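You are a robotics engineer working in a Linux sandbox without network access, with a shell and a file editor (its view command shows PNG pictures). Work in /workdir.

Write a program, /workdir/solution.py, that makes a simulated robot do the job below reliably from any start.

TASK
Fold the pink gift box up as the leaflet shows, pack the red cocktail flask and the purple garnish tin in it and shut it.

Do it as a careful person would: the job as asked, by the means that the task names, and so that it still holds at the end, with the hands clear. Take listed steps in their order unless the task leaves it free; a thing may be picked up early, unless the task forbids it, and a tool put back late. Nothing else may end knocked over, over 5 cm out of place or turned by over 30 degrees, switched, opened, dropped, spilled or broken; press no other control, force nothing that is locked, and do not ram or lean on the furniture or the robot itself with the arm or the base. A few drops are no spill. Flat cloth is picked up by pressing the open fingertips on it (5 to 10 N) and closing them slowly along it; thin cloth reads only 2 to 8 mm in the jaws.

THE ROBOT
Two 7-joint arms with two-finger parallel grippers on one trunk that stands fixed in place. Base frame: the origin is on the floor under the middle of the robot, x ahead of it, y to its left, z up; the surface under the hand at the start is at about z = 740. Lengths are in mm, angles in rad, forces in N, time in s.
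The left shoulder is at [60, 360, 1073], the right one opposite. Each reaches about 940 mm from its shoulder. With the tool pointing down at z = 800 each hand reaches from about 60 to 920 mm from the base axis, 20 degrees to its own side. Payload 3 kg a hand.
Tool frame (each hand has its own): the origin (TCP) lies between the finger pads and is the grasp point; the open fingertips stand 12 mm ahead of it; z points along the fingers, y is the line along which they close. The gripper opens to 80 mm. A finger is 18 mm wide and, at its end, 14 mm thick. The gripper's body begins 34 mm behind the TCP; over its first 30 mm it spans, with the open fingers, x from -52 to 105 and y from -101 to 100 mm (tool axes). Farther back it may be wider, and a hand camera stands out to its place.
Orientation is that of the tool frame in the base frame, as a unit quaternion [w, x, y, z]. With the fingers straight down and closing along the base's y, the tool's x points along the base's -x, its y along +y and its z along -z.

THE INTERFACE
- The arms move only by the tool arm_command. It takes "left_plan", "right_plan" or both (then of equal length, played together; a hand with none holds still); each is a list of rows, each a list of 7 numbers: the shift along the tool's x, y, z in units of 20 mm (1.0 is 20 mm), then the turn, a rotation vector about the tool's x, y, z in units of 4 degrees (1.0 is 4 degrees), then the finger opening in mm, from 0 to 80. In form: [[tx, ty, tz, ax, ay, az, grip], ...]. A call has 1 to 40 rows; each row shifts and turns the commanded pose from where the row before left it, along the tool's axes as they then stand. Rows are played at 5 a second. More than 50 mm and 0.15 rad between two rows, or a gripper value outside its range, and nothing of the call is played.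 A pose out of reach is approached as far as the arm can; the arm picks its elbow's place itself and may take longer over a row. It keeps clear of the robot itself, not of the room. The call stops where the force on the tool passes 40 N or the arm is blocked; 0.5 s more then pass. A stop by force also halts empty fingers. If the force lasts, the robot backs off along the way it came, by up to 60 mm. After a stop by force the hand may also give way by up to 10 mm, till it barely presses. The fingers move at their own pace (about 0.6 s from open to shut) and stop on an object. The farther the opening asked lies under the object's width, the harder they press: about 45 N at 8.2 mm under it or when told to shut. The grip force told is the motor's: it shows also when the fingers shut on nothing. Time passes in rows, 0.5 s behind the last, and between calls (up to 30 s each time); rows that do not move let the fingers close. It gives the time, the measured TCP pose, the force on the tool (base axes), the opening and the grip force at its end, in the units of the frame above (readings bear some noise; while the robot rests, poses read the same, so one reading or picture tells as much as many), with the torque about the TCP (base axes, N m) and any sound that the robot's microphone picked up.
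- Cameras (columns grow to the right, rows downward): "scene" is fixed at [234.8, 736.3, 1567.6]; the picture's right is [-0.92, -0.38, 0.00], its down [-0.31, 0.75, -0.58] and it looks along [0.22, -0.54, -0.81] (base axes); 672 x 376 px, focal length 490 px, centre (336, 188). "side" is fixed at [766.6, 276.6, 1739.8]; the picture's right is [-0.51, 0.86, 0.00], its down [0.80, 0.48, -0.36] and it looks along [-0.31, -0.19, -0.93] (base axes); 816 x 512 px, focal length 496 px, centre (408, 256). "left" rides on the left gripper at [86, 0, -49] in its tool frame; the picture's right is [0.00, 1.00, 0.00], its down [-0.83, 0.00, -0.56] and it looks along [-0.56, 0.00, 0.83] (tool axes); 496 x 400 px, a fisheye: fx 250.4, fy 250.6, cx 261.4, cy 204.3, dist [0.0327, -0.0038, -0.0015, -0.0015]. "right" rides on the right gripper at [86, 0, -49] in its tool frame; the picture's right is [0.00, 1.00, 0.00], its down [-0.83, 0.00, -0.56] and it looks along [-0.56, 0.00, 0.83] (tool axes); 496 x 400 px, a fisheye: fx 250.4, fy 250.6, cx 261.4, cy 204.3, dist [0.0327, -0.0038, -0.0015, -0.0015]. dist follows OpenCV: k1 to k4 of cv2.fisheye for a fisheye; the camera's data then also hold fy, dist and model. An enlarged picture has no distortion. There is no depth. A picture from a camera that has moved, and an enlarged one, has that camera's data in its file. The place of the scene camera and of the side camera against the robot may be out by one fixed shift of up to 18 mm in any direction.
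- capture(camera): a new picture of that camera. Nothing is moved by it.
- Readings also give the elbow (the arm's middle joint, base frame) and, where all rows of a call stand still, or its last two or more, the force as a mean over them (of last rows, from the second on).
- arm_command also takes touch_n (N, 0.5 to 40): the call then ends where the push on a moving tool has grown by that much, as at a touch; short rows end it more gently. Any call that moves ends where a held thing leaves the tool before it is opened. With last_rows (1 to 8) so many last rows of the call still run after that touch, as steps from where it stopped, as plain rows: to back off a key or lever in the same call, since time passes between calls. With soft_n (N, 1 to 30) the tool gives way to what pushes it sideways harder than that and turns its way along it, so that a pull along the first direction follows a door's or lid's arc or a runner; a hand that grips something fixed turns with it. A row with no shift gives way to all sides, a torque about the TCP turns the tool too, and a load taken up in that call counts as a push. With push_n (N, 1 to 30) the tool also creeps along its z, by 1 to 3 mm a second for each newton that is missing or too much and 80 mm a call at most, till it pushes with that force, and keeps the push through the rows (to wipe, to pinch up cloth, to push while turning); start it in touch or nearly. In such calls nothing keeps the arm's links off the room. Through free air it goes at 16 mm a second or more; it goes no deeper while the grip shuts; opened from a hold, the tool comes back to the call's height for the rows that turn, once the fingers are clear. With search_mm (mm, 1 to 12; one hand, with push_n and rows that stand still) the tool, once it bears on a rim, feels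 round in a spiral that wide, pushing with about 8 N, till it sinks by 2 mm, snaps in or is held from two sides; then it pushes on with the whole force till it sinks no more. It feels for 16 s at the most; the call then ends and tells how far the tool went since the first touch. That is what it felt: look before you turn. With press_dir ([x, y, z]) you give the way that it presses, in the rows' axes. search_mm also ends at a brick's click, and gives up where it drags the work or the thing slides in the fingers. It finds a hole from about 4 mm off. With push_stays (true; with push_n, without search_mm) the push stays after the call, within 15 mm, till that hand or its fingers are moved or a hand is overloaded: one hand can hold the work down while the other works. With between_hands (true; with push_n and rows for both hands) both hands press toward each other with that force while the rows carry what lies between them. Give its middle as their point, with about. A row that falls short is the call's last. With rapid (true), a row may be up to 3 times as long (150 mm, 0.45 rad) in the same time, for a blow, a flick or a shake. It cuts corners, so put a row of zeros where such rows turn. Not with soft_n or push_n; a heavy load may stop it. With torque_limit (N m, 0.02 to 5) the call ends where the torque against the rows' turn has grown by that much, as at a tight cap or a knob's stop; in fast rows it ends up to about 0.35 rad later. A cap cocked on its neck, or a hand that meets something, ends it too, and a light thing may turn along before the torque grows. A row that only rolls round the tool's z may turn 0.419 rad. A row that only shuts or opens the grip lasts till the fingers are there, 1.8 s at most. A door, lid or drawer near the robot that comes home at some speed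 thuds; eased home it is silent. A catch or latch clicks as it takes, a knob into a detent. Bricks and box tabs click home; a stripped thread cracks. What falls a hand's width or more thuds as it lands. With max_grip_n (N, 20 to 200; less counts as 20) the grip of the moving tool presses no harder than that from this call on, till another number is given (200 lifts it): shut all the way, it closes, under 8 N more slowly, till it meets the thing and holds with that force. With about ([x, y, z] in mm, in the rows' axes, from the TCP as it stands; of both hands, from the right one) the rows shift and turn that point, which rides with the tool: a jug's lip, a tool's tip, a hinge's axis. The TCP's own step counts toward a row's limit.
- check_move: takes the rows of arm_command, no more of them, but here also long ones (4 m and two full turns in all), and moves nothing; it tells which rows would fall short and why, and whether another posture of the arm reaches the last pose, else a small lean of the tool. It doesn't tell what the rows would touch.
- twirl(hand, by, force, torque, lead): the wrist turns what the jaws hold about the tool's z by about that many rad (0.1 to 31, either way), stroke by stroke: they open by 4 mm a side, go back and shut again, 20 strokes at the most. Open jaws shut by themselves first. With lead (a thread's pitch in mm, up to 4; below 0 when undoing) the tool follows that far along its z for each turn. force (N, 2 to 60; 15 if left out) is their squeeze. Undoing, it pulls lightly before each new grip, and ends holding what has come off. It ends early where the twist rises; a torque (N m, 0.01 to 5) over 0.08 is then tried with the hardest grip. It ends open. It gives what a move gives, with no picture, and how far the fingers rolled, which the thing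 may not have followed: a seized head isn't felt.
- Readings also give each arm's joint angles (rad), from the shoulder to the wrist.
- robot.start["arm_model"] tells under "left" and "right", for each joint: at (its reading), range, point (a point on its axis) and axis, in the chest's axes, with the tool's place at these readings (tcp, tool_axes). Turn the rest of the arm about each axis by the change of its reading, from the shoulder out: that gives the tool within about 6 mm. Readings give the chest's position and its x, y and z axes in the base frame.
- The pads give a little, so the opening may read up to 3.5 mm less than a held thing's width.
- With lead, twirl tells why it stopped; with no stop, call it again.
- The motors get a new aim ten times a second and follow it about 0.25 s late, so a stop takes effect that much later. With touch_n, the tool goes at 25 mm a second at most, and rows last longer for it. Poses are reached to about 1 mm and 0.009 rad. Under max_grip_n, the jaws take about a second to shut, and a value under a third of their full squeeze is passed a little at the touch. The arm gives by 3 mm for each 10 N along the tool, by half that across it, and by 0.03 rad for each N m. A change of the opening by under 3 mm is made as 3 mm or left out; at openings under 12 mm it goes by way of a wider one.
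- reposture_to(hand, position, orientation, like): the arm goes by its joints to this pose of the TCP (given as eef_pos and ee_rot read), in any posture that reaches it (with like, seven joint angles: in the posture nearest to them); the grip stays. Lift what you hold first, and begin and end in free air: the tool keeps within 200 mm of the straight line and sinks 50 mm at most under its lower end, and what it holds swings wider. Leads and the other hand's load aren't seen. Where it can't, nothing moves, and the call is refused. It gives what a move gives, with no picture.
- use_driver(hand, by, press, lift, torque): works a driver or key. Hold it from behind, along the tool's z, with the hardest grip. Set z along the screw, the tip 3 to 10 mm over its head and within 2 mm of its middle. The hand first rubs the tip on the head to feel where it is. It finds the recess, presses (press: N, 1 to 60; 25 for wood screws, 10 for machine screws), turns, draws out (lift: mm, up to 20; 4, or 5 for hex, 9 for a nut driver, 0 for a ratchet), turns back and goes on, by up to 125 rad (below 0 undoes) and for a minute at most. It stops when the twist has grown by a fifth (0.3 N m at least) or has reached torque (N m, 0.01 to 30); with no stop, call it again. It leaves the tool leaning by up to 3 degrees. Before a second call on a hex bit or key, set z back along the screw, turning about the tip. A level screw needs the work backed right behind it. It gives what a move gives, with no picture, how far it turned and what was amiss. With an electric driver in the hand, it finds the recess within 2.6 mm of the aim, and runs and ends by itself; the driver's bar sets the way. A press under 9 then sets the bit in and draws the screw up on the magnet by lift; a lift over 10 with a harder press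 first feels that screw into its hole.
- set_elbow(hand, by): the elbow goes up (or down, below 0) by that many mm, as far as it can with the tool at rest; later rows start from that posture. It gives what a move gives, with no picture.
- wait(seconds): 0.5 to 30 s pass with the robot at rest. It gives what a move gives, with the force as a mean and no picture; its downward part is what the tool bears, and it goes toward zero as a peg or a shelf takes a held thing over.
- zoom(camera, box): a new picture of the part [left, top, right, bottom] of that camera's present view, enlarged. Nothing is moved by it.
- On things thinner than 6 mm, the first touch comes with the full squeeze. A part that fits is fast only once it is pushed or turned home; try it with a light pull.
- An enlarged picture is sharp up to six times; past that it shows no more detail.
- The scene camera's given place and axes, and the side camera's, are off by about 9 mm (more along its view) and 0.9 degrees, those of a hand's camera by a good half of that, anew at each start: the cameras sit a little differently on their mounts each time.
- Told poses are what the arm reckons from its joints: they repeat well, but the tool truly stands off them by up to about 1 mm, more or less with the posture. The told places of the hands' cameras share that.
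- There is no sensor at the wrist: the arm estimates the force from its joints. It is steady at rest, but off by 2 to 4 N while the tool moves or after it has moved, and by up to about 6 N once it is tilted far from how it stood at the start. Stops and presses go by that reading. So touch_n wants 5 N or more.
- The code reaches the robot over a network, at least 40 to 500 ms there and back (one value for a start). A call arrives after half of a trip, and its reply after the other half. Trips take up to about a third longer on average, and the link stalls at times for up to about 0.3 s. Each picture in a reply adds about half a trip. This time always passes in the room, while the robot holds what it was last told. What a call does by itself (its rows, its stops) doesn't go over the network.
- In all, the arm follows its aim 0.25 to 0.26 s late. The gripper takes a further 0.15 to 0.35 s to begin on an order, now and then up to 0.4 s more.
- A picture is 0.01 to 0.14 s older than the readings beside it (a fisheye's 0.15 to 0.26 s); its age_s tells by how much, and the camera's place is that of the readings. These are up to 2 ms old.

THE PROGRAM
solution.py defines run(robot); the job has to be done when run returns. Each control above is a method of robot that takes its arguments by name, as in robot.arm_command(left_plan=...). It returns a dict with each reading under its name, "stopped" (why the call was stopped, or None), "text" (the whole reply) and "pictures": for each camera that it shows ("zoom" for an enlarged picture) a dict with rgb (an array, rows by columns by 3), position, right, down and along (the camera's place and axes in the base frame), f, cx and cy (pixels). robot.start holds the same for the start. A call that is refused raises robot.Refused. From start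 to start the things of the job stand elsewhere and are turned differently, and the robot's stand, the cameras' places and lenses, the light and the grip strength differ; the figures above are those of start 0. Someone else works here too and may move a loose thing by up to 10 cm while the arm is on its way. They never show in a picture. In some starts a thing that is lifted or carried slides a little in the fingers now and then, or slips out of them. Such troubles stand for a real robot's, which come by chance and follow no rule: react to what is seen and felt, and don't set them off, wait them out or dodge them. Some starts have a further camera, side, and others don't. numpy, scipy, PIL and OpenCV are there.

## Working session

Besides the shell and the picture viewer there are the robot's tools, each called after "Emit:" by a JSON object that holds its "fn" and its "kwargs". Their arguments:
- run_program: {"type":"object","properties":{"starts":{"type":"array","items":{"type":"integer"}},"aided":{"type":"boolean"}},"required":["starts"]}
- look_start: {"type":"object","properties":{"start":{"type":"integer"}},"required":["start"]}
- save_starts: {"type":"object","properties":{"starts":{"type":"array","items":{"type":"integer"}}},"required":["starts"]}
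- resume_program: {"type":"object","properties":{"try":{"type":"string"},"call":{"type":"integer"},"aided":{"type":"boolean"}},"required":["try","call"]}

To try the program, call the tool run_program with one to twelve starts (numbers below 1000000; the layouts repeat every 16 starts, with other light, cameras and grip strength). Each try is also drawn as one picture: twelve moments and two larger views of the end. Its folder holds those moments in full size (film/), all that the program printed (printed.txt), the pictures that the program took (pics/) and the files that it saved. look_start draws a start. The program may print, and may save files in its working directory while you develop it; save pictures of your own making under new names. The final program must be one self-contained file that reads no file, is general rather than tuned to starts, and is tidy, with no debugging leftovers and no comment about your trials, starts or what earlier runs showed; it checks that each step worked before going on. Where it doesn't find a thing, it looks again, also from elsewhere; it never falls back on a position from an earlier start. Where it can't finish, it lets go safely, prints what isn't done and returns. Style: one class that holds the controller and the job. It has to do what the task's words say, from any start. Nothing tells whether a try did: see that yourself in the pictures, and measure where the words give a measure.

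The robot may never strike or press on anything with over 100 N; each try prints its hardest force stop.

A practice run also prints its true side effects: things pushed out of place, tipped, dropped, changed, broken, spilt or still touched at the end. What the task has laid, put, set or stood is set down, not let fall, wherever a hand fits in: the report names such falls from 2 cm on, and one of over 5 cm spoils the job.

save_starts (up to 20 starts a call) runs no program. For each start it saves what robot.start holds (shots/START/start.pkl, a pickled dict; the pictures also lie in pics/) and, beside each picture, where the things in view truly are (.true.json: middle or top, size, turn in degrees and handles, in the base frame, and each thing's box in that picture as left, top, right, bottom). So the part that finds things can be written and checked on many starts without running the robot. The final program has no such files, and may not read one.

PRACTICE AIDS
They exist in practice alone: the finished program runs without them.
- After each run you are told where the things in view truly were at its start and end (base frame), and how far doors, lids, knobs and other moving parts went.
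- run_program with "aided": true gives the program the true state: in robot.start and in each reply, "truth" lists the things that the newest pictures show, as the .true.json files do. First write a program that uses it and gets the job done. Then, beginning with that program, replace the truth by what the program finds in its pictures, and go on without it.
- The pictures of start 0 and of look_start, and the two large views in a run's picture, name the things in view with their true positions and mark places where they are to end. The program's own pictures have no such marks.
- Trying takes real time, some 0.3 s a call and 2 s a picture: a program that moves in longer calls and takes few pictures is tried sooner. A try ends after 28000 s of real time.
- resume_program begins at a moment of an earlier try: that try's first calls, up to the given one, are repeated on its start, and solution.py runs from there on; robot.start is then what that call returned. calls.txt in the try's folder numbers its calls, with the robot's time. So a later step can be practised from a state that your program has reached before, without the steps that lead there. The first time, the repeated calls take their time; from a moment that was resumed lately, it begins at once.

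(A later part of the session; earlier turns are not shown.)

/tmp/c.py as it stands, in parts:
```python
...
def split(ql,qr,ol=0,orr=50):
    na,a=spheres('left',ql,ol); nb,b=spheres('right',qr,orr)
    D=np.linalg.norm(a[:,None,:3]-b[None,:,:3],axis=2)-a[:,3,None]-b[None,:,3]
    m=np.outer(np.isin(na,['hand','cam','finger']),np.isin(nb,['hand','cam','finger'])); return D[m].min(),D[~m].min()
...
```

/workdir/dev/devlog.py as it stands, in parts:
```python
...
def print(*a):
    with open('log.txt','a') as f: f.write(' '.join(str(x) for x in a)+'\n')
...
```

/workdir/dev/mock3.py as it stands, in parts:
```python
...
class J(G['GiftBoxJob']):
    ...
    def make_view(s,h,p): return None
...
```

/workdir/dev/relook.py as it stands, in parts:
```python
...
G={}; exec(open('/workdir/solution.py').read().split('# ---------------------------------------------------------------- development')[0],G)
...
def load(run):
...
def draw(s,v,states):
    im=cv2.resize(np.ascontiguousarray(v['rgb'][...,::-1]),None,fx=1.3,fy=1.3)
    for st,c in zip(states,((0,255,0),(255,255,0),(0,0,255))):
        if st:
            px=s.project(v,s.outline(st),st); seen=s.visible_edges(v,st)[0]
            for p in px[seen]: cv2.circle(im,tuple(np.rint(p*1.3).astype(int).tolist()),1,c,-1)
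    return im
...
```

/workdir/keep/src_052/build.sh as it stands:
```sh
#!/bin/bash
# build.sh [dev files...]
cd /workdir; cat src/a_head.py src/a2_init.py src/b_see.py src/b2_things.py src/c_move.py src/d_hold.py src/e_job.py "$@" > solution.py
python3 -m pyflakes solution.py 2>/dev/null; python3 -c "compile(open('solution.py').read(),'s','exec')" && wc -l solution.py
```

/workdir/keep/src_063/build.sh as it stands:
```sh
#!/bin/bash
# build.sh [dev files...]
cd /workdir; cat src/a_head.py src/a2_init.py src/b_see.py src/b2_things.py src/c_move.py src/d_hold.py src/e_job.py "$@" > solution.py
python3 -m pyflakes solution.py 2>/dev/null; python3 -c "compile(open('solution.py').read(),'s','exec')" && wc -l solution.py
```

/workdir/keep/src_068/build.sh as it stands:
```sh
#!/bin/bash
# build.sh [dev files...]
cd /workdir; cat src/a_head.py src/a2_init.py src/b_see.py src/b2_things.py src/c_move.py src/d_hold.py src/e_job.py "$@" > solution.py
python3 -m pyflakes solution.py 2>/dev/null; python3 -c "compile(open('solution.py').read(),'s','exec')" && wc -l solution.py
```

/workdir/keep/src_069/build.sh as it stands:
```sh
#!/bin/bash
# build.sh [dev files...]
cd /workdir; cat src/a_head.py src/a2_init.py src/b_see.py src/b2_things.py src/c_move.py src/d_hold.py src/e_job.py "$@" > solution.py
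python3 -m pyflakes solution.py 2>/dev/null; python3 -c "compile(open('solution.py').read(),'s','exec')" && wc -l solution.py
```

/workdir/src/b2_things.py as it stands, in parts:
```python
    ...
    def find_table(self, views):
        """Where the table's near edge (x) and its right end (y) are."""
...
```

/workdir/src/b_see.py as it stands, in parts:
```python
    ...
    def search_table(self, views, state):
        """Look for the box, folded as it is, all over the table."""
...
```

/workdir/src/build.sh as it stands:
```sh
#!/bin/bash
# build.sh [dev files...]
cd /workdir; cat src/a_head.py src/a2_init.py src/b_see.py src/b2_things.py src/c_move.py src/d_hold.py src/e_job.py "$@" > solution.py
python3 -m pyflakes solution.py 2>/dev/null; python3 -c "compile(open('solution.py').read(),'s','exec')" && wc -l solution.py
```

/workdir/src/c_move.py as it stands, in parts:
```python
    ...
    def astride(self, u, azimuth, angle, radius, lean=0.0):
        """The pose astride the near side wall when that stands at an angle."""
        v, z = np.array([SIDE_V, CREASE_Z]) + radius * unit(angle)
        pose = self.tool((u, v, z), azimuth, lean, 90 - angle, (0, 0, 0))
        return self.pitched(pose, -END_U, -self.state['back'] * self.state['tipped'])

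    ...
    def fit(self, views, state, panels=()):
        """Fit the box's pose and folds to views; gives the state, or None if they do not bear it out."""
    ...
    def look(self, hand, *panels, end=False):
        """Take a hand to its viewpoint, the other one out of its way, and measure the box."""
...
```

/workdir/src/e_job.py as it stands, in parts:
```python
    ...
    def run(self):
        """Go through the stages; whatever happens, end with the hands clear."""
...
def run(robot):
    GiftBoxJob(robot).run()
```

```bash
cd /workdir && cat src/b_see.py; cat dev/devlog.py
```

```text
    # ------------------------------------------------------------ pictures

    def make_view(self, hand, picture):
        """A hand camera's picture, with maps of the colours that matter."""
        rgb = cv2.GaussianBlur(picture['rgb'].astype(np.float32), (0, 0), 0.8)
        red, green, blue = cv2.split(rgb)
        light = (red + green + blue) / 3 + 10
        view = {**picture, 'hand': hand, 'axes': np.column_stack([picture[key] for key in ('right', 'down', 'along')])}
        usable = (light > 28) & self.unhidden(view)
        magenta = (red + blue - 2 * green) / light
        warmth = (red - blue) / light
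        if hand not in self.cast:
            warm = usable & (warmth > np.percentile(warmth[usable], 60))
            wood = warm & (magenta < np.percentile(magenta[warm], 20) + 0.1)
            self.cast[hand] = np.median(magenta[wood]), np.median(warmth[wood])
        magenta -= self.cast[hand][0]
        warmth -= self.cast[hand][1]
        pink = ramp(magenta, 0.1, 0.26)
        level = np.clip(magenta, 0, 0.6) * usable
        groove = ramp(cv2.morphologyEx(level, cv2.MORPH_BLACKHAT, np.ones((9, 9), np.uint8)), 0.05, 0.3)
        wood = ramp(warmth, -0.26, -0.16) * (1 - pink)
        maps = {'usable': 1, 'pink': pink, 'wood': wood, 'ink': magenta * light,
                'vote': 1.2 * pink - 0.8 * wood - 0.2,
                'groove': cv2.GaussianBlur(groove, (0, 0), 1.0),
                'orange': red - blue, 'yellow': (green - blue) / light,
                'flask': ramp(warmth, 0.0, 0.12) * magenta,
                'tin': ramp(warmth, -0.28, -0.38) * ramp(magenta, 0.08, 0.18) * (warmth > -1)}
        return {**view, **{key: (value * usable).astype(np.float32) for key, value in maps.items()}}

    def unhidden(self, view):
        """The pixels of a view that neither its own gripper's body nor the other hand fills."""
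        mask = np.ones(view['rgb'].shape[:2], np.uint8)
        mask[int(0.87 * len(mask)):] = 0
        place, axes = self.pose(OTHER[view['hand']])
        for block in HAND_BLOCKS:
            points = np.stack(np.meshgrid(*(np.linspace(*span, 4) for span in block)), -1).reshape(-1, 3)
            points = place + points @ axes.T
            ahead = points[(points - view['position']) @ view['along'] > -20]
            if len(ahead):
                cv2.fillConvexPoly(mask, cv2.convexHull(self.project(view, ahead).astype(np.int32)), 0)
        return mask > 0

    def camera(self, view, state=None):
        """Place and axes of a view's camera, corrected for how it sits on its mount."""
        mount = np.array([(state or self.state)[view['hand'], k] for k in range(6)])
        return view['position'] + view['axes'] @ mount[:3], view['axes'] @ cv2.Rodrigues(np.radians(mount[3:]))[0]

    def project(self, view, points, state=None):
        """Pixels of points in a fisheye view."""
        place, axes = self.camera(view, state)
        x, y, z = np.moveaxis((points - place) @ axes, -1, 0)
        radius = np.hypot(x, y) + 1e-9
        angle = np.arctan2(radius, z)
        bend = np.polyval([*view['dist'][::-1], 1], np.minimum(angle, 1.4) ** 2)
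        scale = angle * bend / radius
        return np.stack([view['cx'] + view['f'] * x * scale, view['cy'] + view['fy'] * y * scale], -1)

    def plan_view(self, view, key, height=0.0, cell=CELL):
        """One of a view's maps, laid out on a level plane: rows are x, columns y."""
        x, y = np.meshgrid(np.arange(*AREA[0], cell), np.arange(*AREA[1], cell), indexing='ij')
        return read(view[key], self.project(view, np.stack([x, y, np.full_like(x, TABLE + height)], -1)))

    # ------------------------------------------------------------ box model

    @staticmethod
    def panel_frames(state):
        """Turns and shifts that take each panel from the flat blank to its place.

        A tipped box lies on its lid and not on its base.
        """
        frames = {'base': (rot(UP, state['yaw']), np.array([state['x'], state['y'], TABLE + CREASE_Z]))}
        for name, (parent, crease, out, _) in PANELS.items():
            if parent:
                turn, shift = frames[parent]
                fold, crease = rot((out[1], -out[0], 0), state[name]), np.array([*crease, 0.0])
                frames[name] = turn @ fold, shift + turn @ (crease - fold @ crease)
        turns, shifts = (np.array(column) for column in zip(*frames.values()))
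        if state['tipped']:
            tip = turns[0] @ frames['lid'][0].T
            return tip @ turns, shifts[0] + (shifts - frames['lid'][1]) @ tip.T
        return turns, shifts

    def outline(self, state, lift=0.0):
        """The outline samples in the room, raised off the middle of the card by lift."""
        turns, shifts = (a[SAMPLES['panel']] for a in self.panel_frames(state))
        return np.einsum('nij,nj->ni', turns, SAMPLES['at'] + np.outer(lift, UP)) + shifts

    def render(self, view, state):
        """What a view should show: the box's silhouette and the pixels of its outlines."""
        turns, shifts = self.panel_frames(state)
        eye = self.camera(view, state)[0]
        facing = np.sign(np.einsum('ni,ni->n', eye - shifts, turns[:, :, 2]))
        lift = CARD_HALF * facing[SAMPLES['panel']]
        pixels = self.project(view, self.outline(state, lift), state)
        mask = np.zeros(view['pink'].shape, np.uint8)
        for ring in RINGS:
            cv2.fillPoly(mask, [np.rint((pixels[ring] - 0.5) * 8).astype(np.int32)], 1, shift=3)
        return mask.astype(np.float32), pixels, lift

    def visible_edges(self, view, state):
        """Which outline samples no panel hides, and which of these show a cut face."""
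        turns, shifts = self.panel_frames(state)
        eye, points = self.camera(view, state)[0], self.outline(state)
        seen = SAMPLES['kind'] > 0
        for index, (turn, shift) in enumerate(zip(turns, shifts)):
            start, end = (points - shift) @ turn, (eye - shift) @ turn
            crosses = (start[:, 2] * end[2] < 0) & (np.abs(start[:, 2]) > 2)
            hit = start + (end - start) * (start[:, 2:] / (start[:, 2:] - end[2] + 1e-9))
            seen &= ~(crosses & (read(self.panel_map, hit[:, :2] + MAP_ORIGIN) == index + 1))
        sight = eye - points
        out = np.einsum('nij,nj->ni', turns[SAMPLES['panel']], SAMPLES['out'])
        width = 2 * CARD_HALF * view['f'] * np.einsum('ni,ni->n', out, sight) / np.einsum('ni,ni->n', sight, sight)
        cut = (SAMPLES['kind'] == 2) & (width > 1.3) & (points[:, 2] > TABLE + 8)
        return seen, seen & (cut | (SAMPLES['kind'] == 3))

    def agreement(self, views, state, grooves=False):
        """How well a state of the box explains the pink in the views."""
        score = 0.0
        for view in views:
            score += float(np.vdot(self.render(view, state)[0], view['vote']))
            if grooves:
                pixels = self.project(view, self.outline(state), state)
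                score += 40 * read(view['groove'], pixels)[self.visible_edges(view, state)[1]].sum()
        return score

    def match_edges(self, view, state, span):
        """Pair the model's edges with those that a view shows within span pixels.

        Gives the samples paired, their lifts, the pixels found, the directions
        searched, and how many samples the view plainly contradicts.
        """
        mask, pixels, lift = self.render(view, state)
        seen, cut = self.visible_edges(view, state)
        points = self.outline(state)
        turns, sight = self.panel_frames(state)[0][SAMPLES['panel']], points - self.camera(view, state)[0]
        edge_on = np.abs(np.einsum('ni,ni->n', turns[:, :, 2], sight)) < EDGE_ON * np.linalg.norm(sight, axis=1)
        along = np.einsum('nij,nj->ni', turns, SAMPLES['along'])
        middles = self.project(view, points, state)
        tangent = self.project(view, points + along, state) - middles
        size = np.linalg.norm(tangent, axis=1, keepdims=True)
        tangent /= size + 1e-9
        normal = tangent[:, ::-1] * [1, -1]
        normal *= np.where(read(mask, pixels + 2 * normal) > read(mask, pixels - 2 * normal), -1, 1)[:, None]

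        def covered(offset):
            return read(mask, pixels + offset * normal) > 0.5
        rim = seen & ~edge_on & (SAMPLES['kind'] < 3) & covered(-3) & ~covered(1.5) & ~covered(3.5) & ~covered(6)
        groove = cut & covered(-6) & covered(6)
        inside = cv2.erode(view['usable'], np.ones((3, 3)), borderValue=0)
        index = np.flatnonzero((rim | groove) & (size[:, 0] > 0.25) & (read(inside, pixels) > 0.5))
        if not len(index):
            return index, lift * 0, np.zeros((0, 2)), np.zeros((0, 2)), 0
        lift = np.where(rim | (SAMPLES['kind'] == 3), lift, 0.0)
        start = np.where(rim[:, None], pixels, self.project(view, self.outline(state, lift), state))[index]
        rim, normal, tangent = rim[index], normal[index], tangent[index]

        offsets = np.arange(-span - 5, span + 5.1, 0.5)
        lines = start[:, None] + offsets[:, None] * normal[:, None]
        ink, pink, wood, dark = (np.mean([read(view[key], lines + k * tangent[:, None]) for k in (-2, 0, 2)], 0)
                                 for key in ('ink', 'pink', 'wood', 'groove'))
        kernel = np.arange(-10, 11) * np.exp(-0.5 * (np.arange(-10, 11) / 2.5) ** 2)
        fall = cv2.filter2D(ink, -1, -kernel[None] / np.abs(kernel).sum())[:, 10:-10]
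        step = np.clip(pink[:, 4:-16] - pink[:, 16:-4], 0, 1)
        response = np.where(rim[:, None], fall * (step > 0.5) / 8, dark[:, 10:-10] * 3)
        offsets = offsets[10:-10]
        best = np.argmax(response * (1 - 0.5 * (offsets / span) ** 2), axis=1)
        rows = np.arange(len(best))
        near = np.abs(np.arange(len(offsets)) - best[:, None]) <= 4
        weight = np.clip(response - 0.6 * response[rows, best][:, None], 0, None) * near + 1e-9
        found = start + normal * ((weight @ offsets) / weight.sum(1))[:, None]
        good = (response[rows, best] > 0.6) & (best > 0) & (best < len(offsets) - 1)
        middle = pink.shape[1] // 2
        wrong = rim & ~good & ((wood[:, middle - 9] > 0.6) | (pink[:, middle + 9] > 0.6))
        return index[good], lift, found[good], normal[good], int(wrong.sum())

    def refine(self, views, state, spread, spans=(9, 5, 3, 3)):
        """Fit the named values to the edges in the views; spread is how far each may be off.

        Gives the state, the uncertainty of each value, the number of edge points
        that agree with it and their share of all that say anything.
        """
        names, prior, state = list(spread), dict(state), dict(state)
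        sigma = np.array([spread[n] for n in names], float)
        for span in spans:
            pairs = [self.match_edges(view, state, span) for view in views]

            def misfit(trial):
                return np.concatenate([
                    np.einsum('ni,ni->n', self.project(view, self.outline(trial, lift)[index], trial) - found, normal)
                    for view, (index, lift, found, normal, _) in zip(views, pairs)])
            error = misfit(state)
            slope = np.column_stack([(misfit({**state, n: state[n] + 0.05}) - error) / 0.05 for n in names])
            gone = np.array([state[n] - prior[n] for n in names])
            change = np.zeros(len(names))
            for scale in (span, span / 2, span / 4, span / 4):
                weight = 1 / (1 + ((error + slope @ change) / scale) ** 2) ** 2 / EDGE_NOISE ** 2
                stiffness = slope.T @ (slope * weight[:, None]) + np.diag(sigma ** -2)
                change = -np.linalg.solve(stiffness, slope.T @ (weight * error) + gone / sigma ** 2)
            for name, delta in zip(names, change):
                state[name] += delta
        error = np.abs(error + slope @ change)
        agree = int((error < 2).sum())
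        share = agree / max(1, len(error) + sum(pair[4] for pair in pairs))
        return state, dict(zip(names, np.sqrt(np.diag(np.linalg.inv(stiffness))))), agree, share

    def slide(self, views, state, steps=(12, 6, 3)):
        """Shift and turn the model for as long as it covers the pink better."""
        best = self.agreement(views, state)
        for step in steps:
            for _ in range(12):
                trials = [{**state, name: state[name] + sign * step / (4 if name == 'yaw' else 1)}
                          for name in POSE for sign in (1, -1)]
                scores = [self.agreement(views, trial) for trial in trials]
                if max(scores) <= best:
                    break
                best, state = max(scores), trials[int(np.argmax(scores))]
        return state

    def scan(self, views, state, names):
        """The angles of these folds that suit the views best; a panel is tried with the one that hangs on it."""
        def best(group, step):
            trials = [dict(zip(group, angles)) for angles in product(np.arange(0.0, 112, step), repeat=len(group))]
            return max(({**state, **trial} for trial in trials), key=merit)

        def merit(trial):
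            """Card springs back, so it takes more to show that a fold goes beyond what was expected."""
            gain = np.array([trial[name] - expected[name] for name in names])
            return self.agreement(views, trial, True) - 0.5 * np.abs(gain).sum() - 6 * np.maximum(gain - 12, 0).sum()
        expected = state
        for name in names:
            for child in names:
                if PANELS[child][0] == name:
                    state = best((name, child), 10)
        for name in names:
            state = best((name,), 3)
        return state

    def search_table(self, views, state):
        """Look for the box, folded as it is, all over the table."""
        votes = np.mean([self.plan_view(view, 'vote', 3) for view in views], 0).astype(np.float32)
        half = int(350 / CELL)
        votes = cv2.copyMakeBorder(votes, half, half, half, half, cv2.BORDER_CONSTANT, value=0)
        found = []
        for yaw in range(0, 360, 5):
            points = self.outline({**state, 'x': 0, 'y': 0, 'yaw': yaw})[:, 1::-1] / CELL + half
            stamp = np.zeros((2 * half + 1,) * 2, np.float32)
            for ring in RINGS:
                cv2.fillPoly(stamp, [np.rint(points[ring]).astype(np.int32)], 1)
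            _, score, _, (column, row) = cv2.minMaxLoc(cv2.matchTemplate(votes, stamp, cv2.TM_CCORR))
            found.append((score, yaw, AREA[0][0] + row * CELL, AREA[1][0] + column * CELL))
        first = max(found)
        opposite = max(f for f in found if abs((f[1] - first[1]) % 360 - 180) < 30)
        trials = [self.slide(views, {**state, 'x': x, 'y': y, 'yaw': yaw}) for _, yaw, x, y in (first, opposite)]
        return max(trials, key=lambda trial: self.agreement(views, trial))



# ---------------------------------------------------------------- development wrapper
import pickle, base64, traceback, time
np.set_printoptions(precision=1, suppress=True, linewidth=220)
def print(*a):
    with open('log.txt','a') as f: f.write(' '.join(str(x) for x in a)+'\n')
TN={'front':'front wall','rim':'wall top','inner':'inner wall','back':'back wall','lid':'lid','flap':'lid flap'}
for _s,_w in ((1,'right'),(-1,'left')):
    TN.update({part('side',_s):f'{_w} side',part('wing',_s):f'{_w} lid wing',part('front ear',_s):f'{_w} front ear',part('back ear',_s):f'{_w} back ear'})
PIV={'pink gift box':((0,0),[]),'left side':((0,-76.5),[]),'right side':((0,76.5),[]),'front wall':((81.5,0),[]),'back wall':((-81.5,0),[]),
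 'lid':((-134.5,0),['back wall']),'lid flap':((-287.5,0),['back wall','lid']),'wall top':((134.5,0),['front wall']),'inner wall':((141.3,0),['front wall','wall top'])}
SNAP=None; FROM=0; UPTO=99; TRACE=False
KEEP=('elbows','home','aim','opening','holder','pinching','clicks','cast','state','edge','table_end','station','things')
def short(n): return ''.join(w[0] for w in n.rstrip('+-').split())+(n[-1] if n[-1] in '+-' else n[1])
class Dev(GiftBoxJob):
    def __init__(s,robot):
        s.n=0; s.T={}; s.fresh=set(); s.looks=[]; s.snaps={}; s.pics={}; s.stage=0; s.rec=[]
        super().__init__(robot)
        if SNAP:
            d=pickle.loads(base64.b64decode(SNAP)); s.n=d.pop('n'); s.__dict__.update(d); s.state.setdefault('tipped',0.0)
    def call(s,control,**k):
        s.n+=1; r=super().call(control,**k); t=r.get('truth')
        if t:
            if isinstance(t,dict): t=t['things']
            t={x['name'].replace('pink gift box ',''):x for x in t}; s.T.update(t); s.fresh=set(t)
        if control=='check_move':
            s.why=[v for q,v in r.items() if 'short' in q]
            if s.why: print('     check',str(s.why)[:170])
        elif control!='capture':
            s.rec.append(dict(n=s.n,control=control,who='/'.join(f.name for f in traceback.extract_stack() if f.name not in ('call','play','move','<lambda>','step','fold_step','run','_f','<module>'))[-60:],hands=[h for h in HANDS if h+'_plan' in k or k.get('hand')==h],r={q:v for q,v in r.items() if q not in ('pictures','truth','text')},aim=dict(s.aim),state=dict(s.state),truth=s.true_state(),ttext=s.true_text(),things={q:s.T[q] for q in s.fresh if 'flask' in q or 'tin' in q}))
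            for l in r['text'].split('\n'):
                if not l.startswith(('clock','left_','right_','chest','left joints','right joints','stops so far','hardest')): print(f'  NOTE #{s.n} {traceback.extract_stack()[-4].name}/{traceback.extract_stack()[-5].name}:',l[:200])
            if TRACE and s.station is not None:
                B=s.axes.T; print(f'      #{s.n}',*[f"{h[0]}{B@(s.pose(h)[0]-s.at(0,0,0))} F{B@s.force(h)} g{s.width(h):.1f}" for h in HANDS if h+'_plan' in k],s.true_text())
        return r
    def capture(s,hand):
        v=super().capture(hand); v['n']=s.n; return v
    def true_state(s):
        if 'pink gift box' not in s.T: return None
        A=[];Q=[]; b=s.T['pink gift box']
        for n,(p,par) in PIV.items():
            if n in s.fresh and all(q in s.fresh and abs(s.T[q]['now'])<3 for q in par): A.append(p); Q.append(s.T[n].get('pivot',s.T[n]['centre'])[:2])
        if len(A)<3: c,yaw=b['centre'][:2],b['yaw']-90
        else:
            A,Q=np.array(A,float),np.array(Q,float); a,q=A-A.mean(0),Q-Q.mean(0)
            yaw=np.degrees(np.arctan2((a[:,0]*q[:,1]-a[:,1]*q[:,0]).sum(),(a*q).sum())); c=Q.mean(0)-rot(UP,yaw)[:2,:2]@A.mean(0)
        return {'x':c[0],'y':c[1],'yaw':yaw%360,**{n:s.T[t]['now'] for n,t in TN.items() if t in s.fresh}}
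    def true_text(s):
        t=s.true_state()
        return '' if not t else f"T({t['x']:.0f},{t['y']:.0f},{t['yaw']:.0f}) "+' '.join(f'{short(n)}{t[n]:.0f}' for n in TN if abs(t.get(n,0))>3)
    def refine(s,*a,**k):
        r=super().refine(*a,**k); s.q=r[2:]; return r
    def fit(s,views,state,panels=()):
        r=super().fit(views,state,panels); t=s.true_state(); st=traceback.extract_stack()
        who=[f.name for f in st if f.name not in ('fit','observe','look','approach')][-1]
        s.looks.append(dict(n=[(v['n'],v['hand']) for v in views],prior=dict(state),panels=panels,result=r and dict(r),truth=t,cast=dict(s.cast),who=who))
        o=f"[{s.reading['clock']:.0f}] #{s.n} {who} {views[0]['hand'][0]} n{s.q[0]} {s.q[1]:.2f}"
        if r is None: o+=' FAILED '+s.true_text()
        else:
            o+=f" ({r['x']:.0f},{r['y']:.0f},{r['yaw']:.0f})"
            if t: o+=f" e{np.array([r['x']-t['x'],r['y']-t['y'],(r['yaw']-t['yaw']+180)%360-180])}"
            o+=' '+' '.join(f"{short(n)}{r[n]:.0f}"+(f"/{t[n]:.0f}" if t and n in t else '') for n in TN if n in panels or (t and n in t and abs(t[n]-r[n])>6))
        print(o); return r
    def find_thing(s,views,name):
        r=super().find_thing(views,name); t=s.T.get({'flask':'red cocktail flask','tin':'purple garnish tin'}[name])
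        print(f"[{s.reading['clock']:.0f}] #{s.n} {name}",r and (r[0]+(9.5*unit(r[1]) if name=='flask' else 0),round(r[1])),t and (t['centre'],t['yaw']+90,t['tilt'])); return r
    def step(s,what,action,done=None,panels=(),tries=4):
        if done is None or not done():
            s.snaps[s.n]=(s.stage,what,pickle.dumps({'n':s.n,**{k:getattr(s,k) for k in KEEP}})); print(f'== #{s.n} {what}'); s.save()
        return super().step(what,action,done,panels,tries)
    def choose_station(s):
        super().choose_station(); t=s.true_state(); r=s.state
        print('edge',s.edge,s.table_end,'station',s.station,'pose',np.array([r[k] for k in POSE]),t and np.array([r[k]-t[k] for k in POSE]),'mount',np.array([r[k] for k in MOUNT]))
    def save(s): pickle.dump((s.looks,s.snaps,s.rec),open('dev.pkl','wb'))
for _i,_n in enumerate(('prepare','fold_sides','fold_ears','fold_front','fold_back','pack_things','shut_box')):
    def _f(s,_i=_i,_n=_n):
        if FROM<=_i<=UPTO: s.stage=_i; getattr(GiftBoxJob,_n)(s)
    setattr(Dev,_n,_f)
def run(robot):
    d=Dev(robot)
    try: d.run()
    except Exception: print(traceback.format_exc())
    print('END',d.reading['clock'],d.true_text()); d.save()
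```

```bash
cd /workdir && cat > dev/clean.py <<'E'
# clean.py: helpers to look again at the pictures of a clean run. open_run(RUN) -> (s, F, view)
import sys,pickle,glob,json,os,numpy as np,cv2
sys.path.insert(0,'/workdir/dev')
from PIL import Image
from relook import G,R,draw
def pic(f):
    p={k:np.array(v) if isinstance(v,list) else v for k,v in json.load(open(f[:-3]+'json')).items()}; p['rgb']=np.array(Image.open(f).convert('RGB')); return p
def tool(p):
    A=np.column_stack([p[k] for k in('right','down','along')])@np.array([[0,1,0],[-.83,0,-.56],[-.56,0,.83]]); U,_,V=np.linalg.svd(A); A=U@V
    return p['position']-A@[86,0,-49],A
class J(G['GiftBoxJob']):
    def refine(s,*a,**k):
        r=super().refine(*a,**k); s.q=r[2:]; return r
def open_run(run):
    d=glob.glob(f'/workdir/runs/{run}*')[0]
    caps=[int(l.split()[0]) for l in open(d+'/calls.txt') if l.strip().endswith('capture')]
    files=[f for f in sorted(glob.glob(d+'/pics/*.png'),key=lambda f:int(os.path.basename(f).split('_')[0])) if not os.path.basename(f).startswith('000')]
    F=dict(zip(caps,files)); s=J(R)
    def view(f,other):
        s.pose=lambda h: other; return s.make_view(f.split('_')[-1][:-4],pic(f))
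    V=[view(f,tool(pic(files[i^1]))) for i,f in enumerate(files[:10])]
    loose={'x':20.,'y':20.,'yaw':5.,**G['MOUNT']}
    s.state=s.refine(V[2:],s.search_table(V[:2],s.state),loose,(20,14,9,5,3,3))[0]
    s.edge,s.table_end=s.find_table(V[:6])
    return s,F,view
def built(s,**k):
    s.state={**s.state,**dict.fromkeys(G['PANELS'],90.),'back':40.,'lid':0.,'flap':0.,'wing+':0.,'wing-':0.,'back ear+':85.,'back ear-':85.,'yaw':90.,**k}
E
cat > /tmp/a.py <<'E'
import sys; sys.path.insert(0,'/workdir/dev')
from clean import *
s,F,view=open_run('069_start95')
print({k:os.path.basename(v) for k,v in F.items() if k>320})
built(s,x=600.,y=152.,back=38.)
other=s.astride(48,0,90,38,30)
ims=[]
for n in (422,451):
    v=view(F[n],other); r=s.fit([v],s.state); print(n,s.q,r and [round(r[k],1) for k in('x','y','yaw','back','lid')])
    st={**s.state,'lid':4.4}; r2=s.fit([v],st); print(n,s.q,r2 and [round(r2[k],1) for k in('x','y','yaw','back','lid')])
    ims.append(draw(s,v,[s.state,r2])); 
ims[1]=cv2.cvtColor(cv2.resize((v['pink']*200+v['usable']*50).astype(np.uint8),None,fx=1.3,fy=1.3),cv2.COLOR_GRAY2BGR)
cv2.imwrite('/tmp/look.png',np.hstack(ims))
E
python3 /tmp/a.py
```

```text
{321: '366_right.png', 324: '369_left.png', 329: '375_right.png', 343: '390_right.png', 347: '394_right.png', 348: '395_right.png', 351: '398_left.png', 356: '403_right.png', 362: '410_right.png', 375: '423_left.png', 376: '424_right.png', 383: '432_right.png', 384: '433_right.png', 388: '437_left.png', 393: '442_right.png', 399: '448_right.png', 405: '454_left.png', 406: '455_right.png', 412: '462_right.png', 413: '463_right.png', 417: '467_left.png', 422: '472_right.png', 428: '478_right.png', 434: '484_left.png', 435: '485_right.png', 441: '492_right.png', 442: '493_right.png', 446: '497_left.png', 451: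 '502_right.png', 457: '508_right.png', 463: '515_left.png', 464: '516_right.png'}
422 (172, 0.9608938547486033) [np.float64(601.3), np.float64(150.0), np.float64(89.7), np.float64(42.5), 0.0]
422 (183, 1.0) [np.float64(601.5), np.float64(153.1), np.float64(89.9), np.float64(38.4), 4.4]
451 (177, 0.9567567567567568) [np.float64(600.4), np.float64(148.0), np.float64(89.8), np.float64(42.7), 0.0]
451 (185, 1.0) [np.float64(600.5), np.float64(151.2), np.float64(90.0), np.float64(38.5), 4.4]
```

View /tmp/look.png

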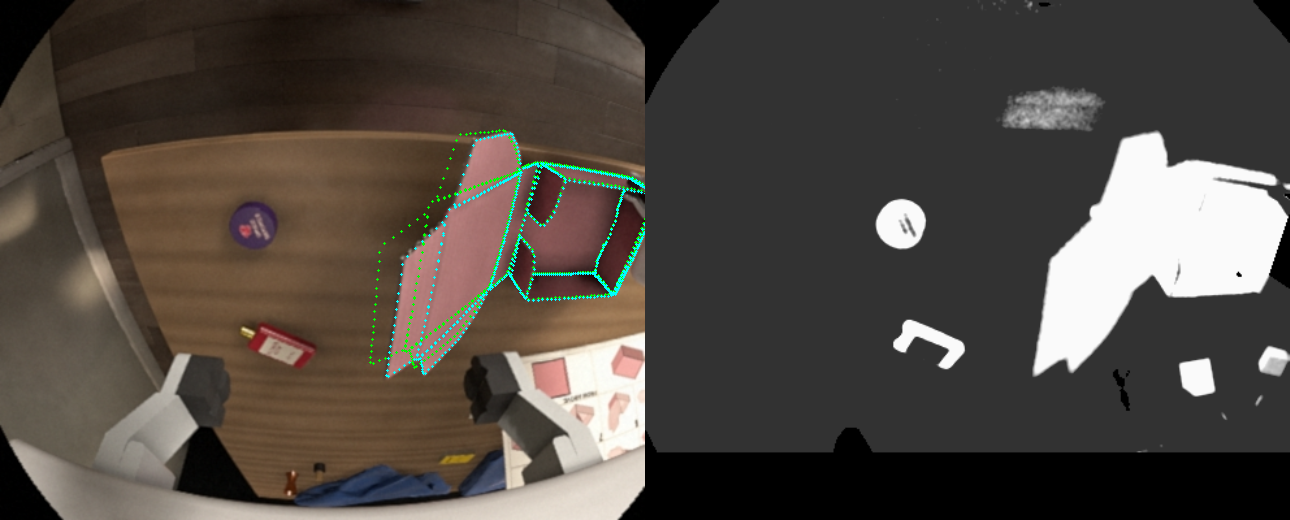

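```bash
cd /workdir && sed -n '335,395p' runs/069_start95/calls.txt | awk '{printf "%s:%s:%s ", $1,$2,substr($4,1,5)} END {print ""}'; cat > /tmp/a.py <<'E'
import sys; sys.path.insert(0,'/workdir/dev')
from clean import *
s,F,view=open_run('069_start95')
built(s,x=600.,y=152.,back=44.)
f=lambda r:r and [round(float(r[k]),1) for k in('x','y','yaw','back','lid','flap','wing+','wing-','side+','side-','back ear+','back ear-','rim','tipped')]
far=(G['PARK']['left'],G['DOWN'])
ims=[]
for n,pan in ((375,()),(376,('back',)),(383,('back',)),(384,('back',)),(388,()),(393,()),(399,())):
    other=s.astride(48,0,90,38,30) if n in (393,) else s.tool((210,20,140),0) if F[n].endswith('right.png') else s.tool((-300,70,260),90)
    v=view(F[n],other); r=s.fit([v],s.state,pan); print(n,F[n][-13:],s.q,f(r))
    ims.append(draw(s,v,[s.state,r])); s.state=r or s.state
cv2.imwrite('/tmp/look.png',np.vstack([np.hstack(ims[:3]),np.hstack(ims[3:6])]))
E
python3 /tmp/a.py
```

```text
335:587.5:arm_c 336:613.3:wait 337:619.8:arm_c 338:620.8:arm_c 339:622.2:arm_c 340:623.6:arm_c 341:623.8:check 342:627.9:arm_c 343:628.2:captu 344:629.8:repos 345:630.0:check 346:633.3:arm_c 347:633.6:captu 348:634.1:captu 349:634.6:check 350:637.9:arm_c 351:638.1:captu 352:639.6:arm_c 353:641.2:arm_c 354:642.3:arm_c 355:643.5:arm_c 356:643.7:captu 357:648.2:arm_c 358:649.3:arm_c 359:651.0:arm_c 360:652.4:arm_c 361:654.1:repos 362:654.4:captu 363:656.1:repos 364:657.3:repos 365:658.5:repos 366:659.7:repos 367:660.9:repos 368:662.0:repos 369:663.2:repos 370:663.4:check 371:665.5:arm_c 372:665.8:check 373:669.8:arm_c 374:671.5:arm_c 375:671.7:captu 376:672.3:captu 377:678.4:repos 378:678.6:check 379:682.8:arm_c 380:683.9:repos 381:684.1:check 382:686.2:arm_c 383:686.5:captu 384:687.0:captu 385:688.4:repos 386:688.6:check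 387:691.8:arm_c 388:692.0:captu 389:693.5:arm_c 390:695.2:arm_c 391:696.4:arm_c 392:697.5:arm_c 393:697.7:captu 394:702.2:arm_c 395:703.1:arm_c 
375 /423_left.png (178, 1.0) [601.1, 155.0, 89.9, 42.0, 0.0, 0.0, 0.0, 0.0, 91.3, 88.5, 85.0, 84.9, 90.0, 0.0]
376 424_right.png (203, 0.9950980392156863) [600.5, 152.4, 89.7, 42.3, 0.0, 0.0, 0.0, 0.0, 90.9, 88.2, 85.0, 84.9, 90.0, 0.0]
383 432_right.png (196, 0.9607843137254902) [601.3, 151.7, 89.7, 42.5, 0.0, 0.0, 0.0, 0.0, 91.1, 88.2, 85.3, 85.1, 90.0, 0.0]
384 433_right.png (195, 0.9653465346534653) [601.3, 151.5, 89.7, 42.5, 0.0, 0.0, 0.0, 0.0, 91.0, 88.3, 85.5, 85.4, 90.0, 0.0]
388 /437_left.png (93, 0.93) [601.3, 155.0, 89.8, 41.5, 0.0, 0.0, 0.0, 0.0, 91.0, 89.7, 85.5, 85.4, 90.0, 0.0]
393 442_right.png (168, 0.9545454545454546) [601.2, 151.2, 89.7, 42.5, 0.0, 0.0, 0.0, 0.0, 91.2, 89.3, 85.8, 85.6, 90.0, 0.0]
399 448_right.png (197, 0.9704433497536946) [601.1, 149.9, 89.6, 42.7, 0.0, 0.0, 0.0, 0.0, 91.1, 88.6, 86.0, 86.3, 90.0, 0.0]
```

View /tmp/look.png

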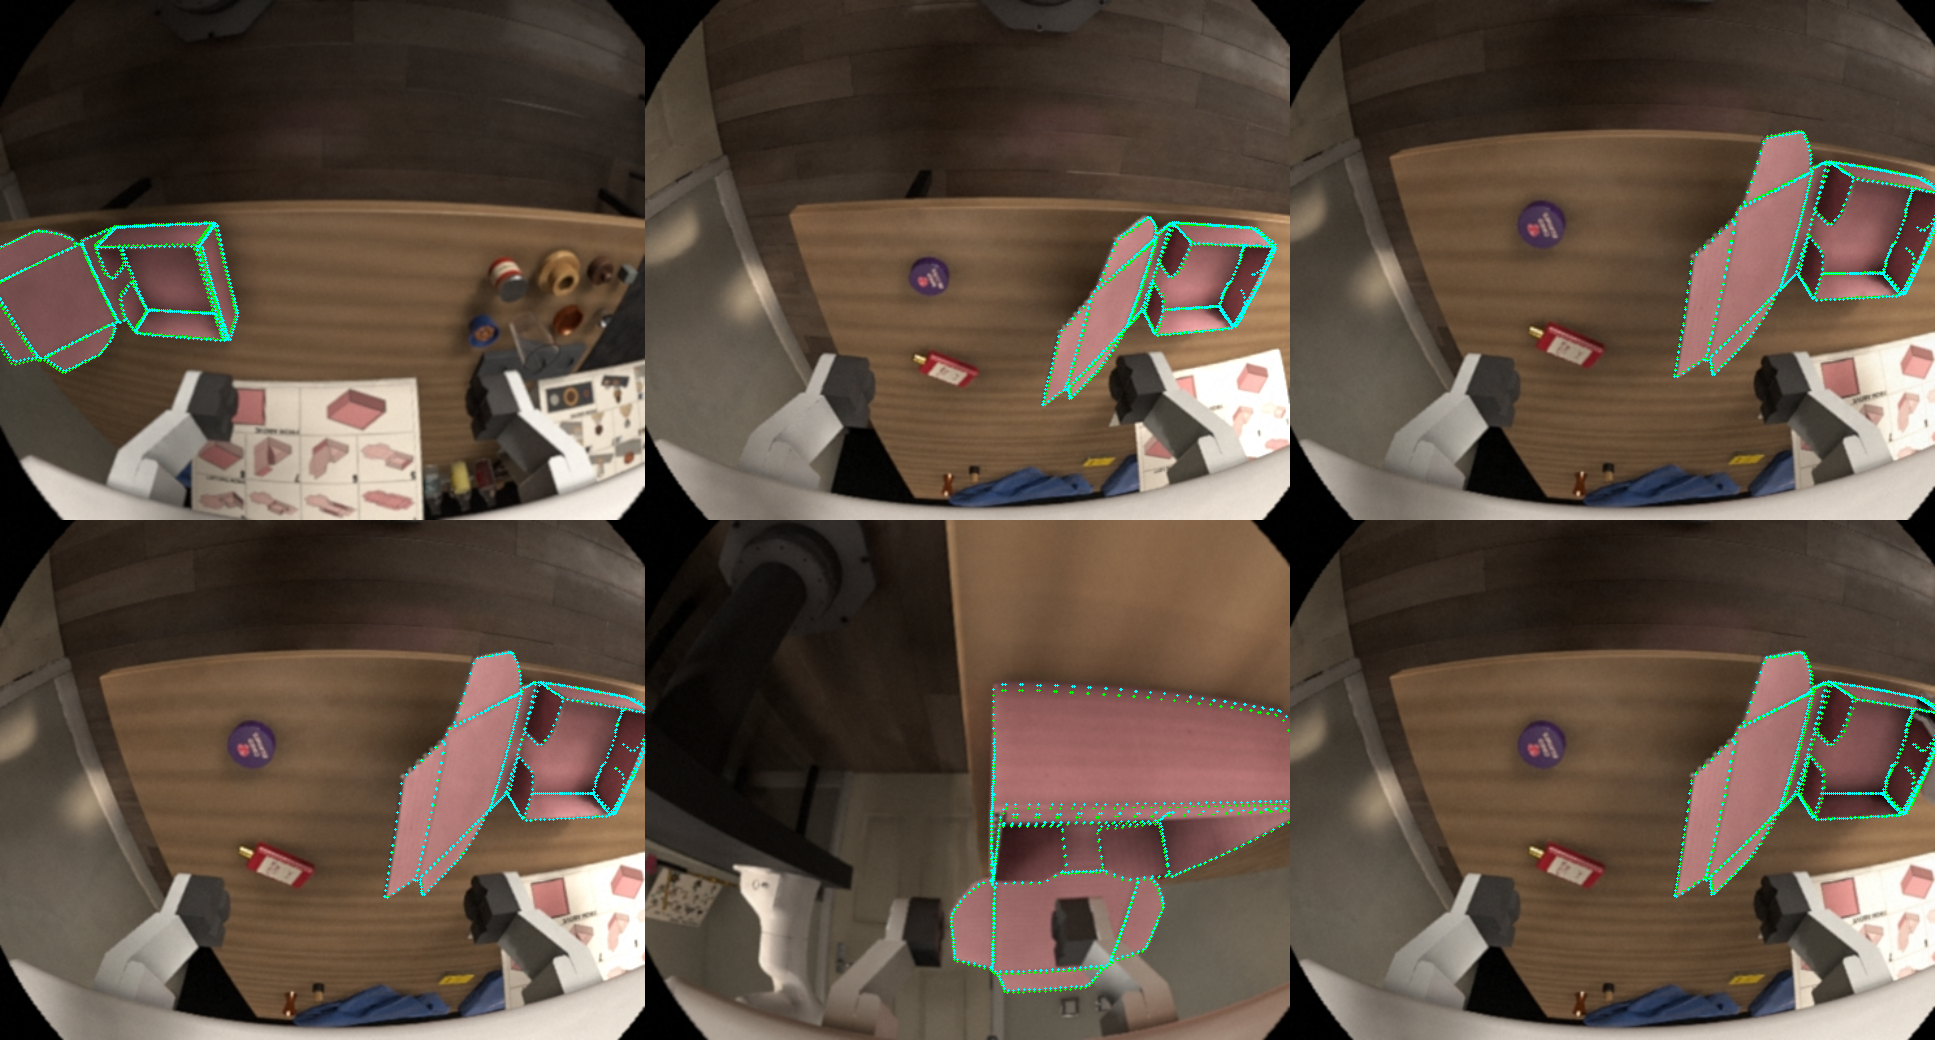

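```bash
cd /workdir; src/build.sh dev/devlog.py
```

```text
1808 solution.py
```

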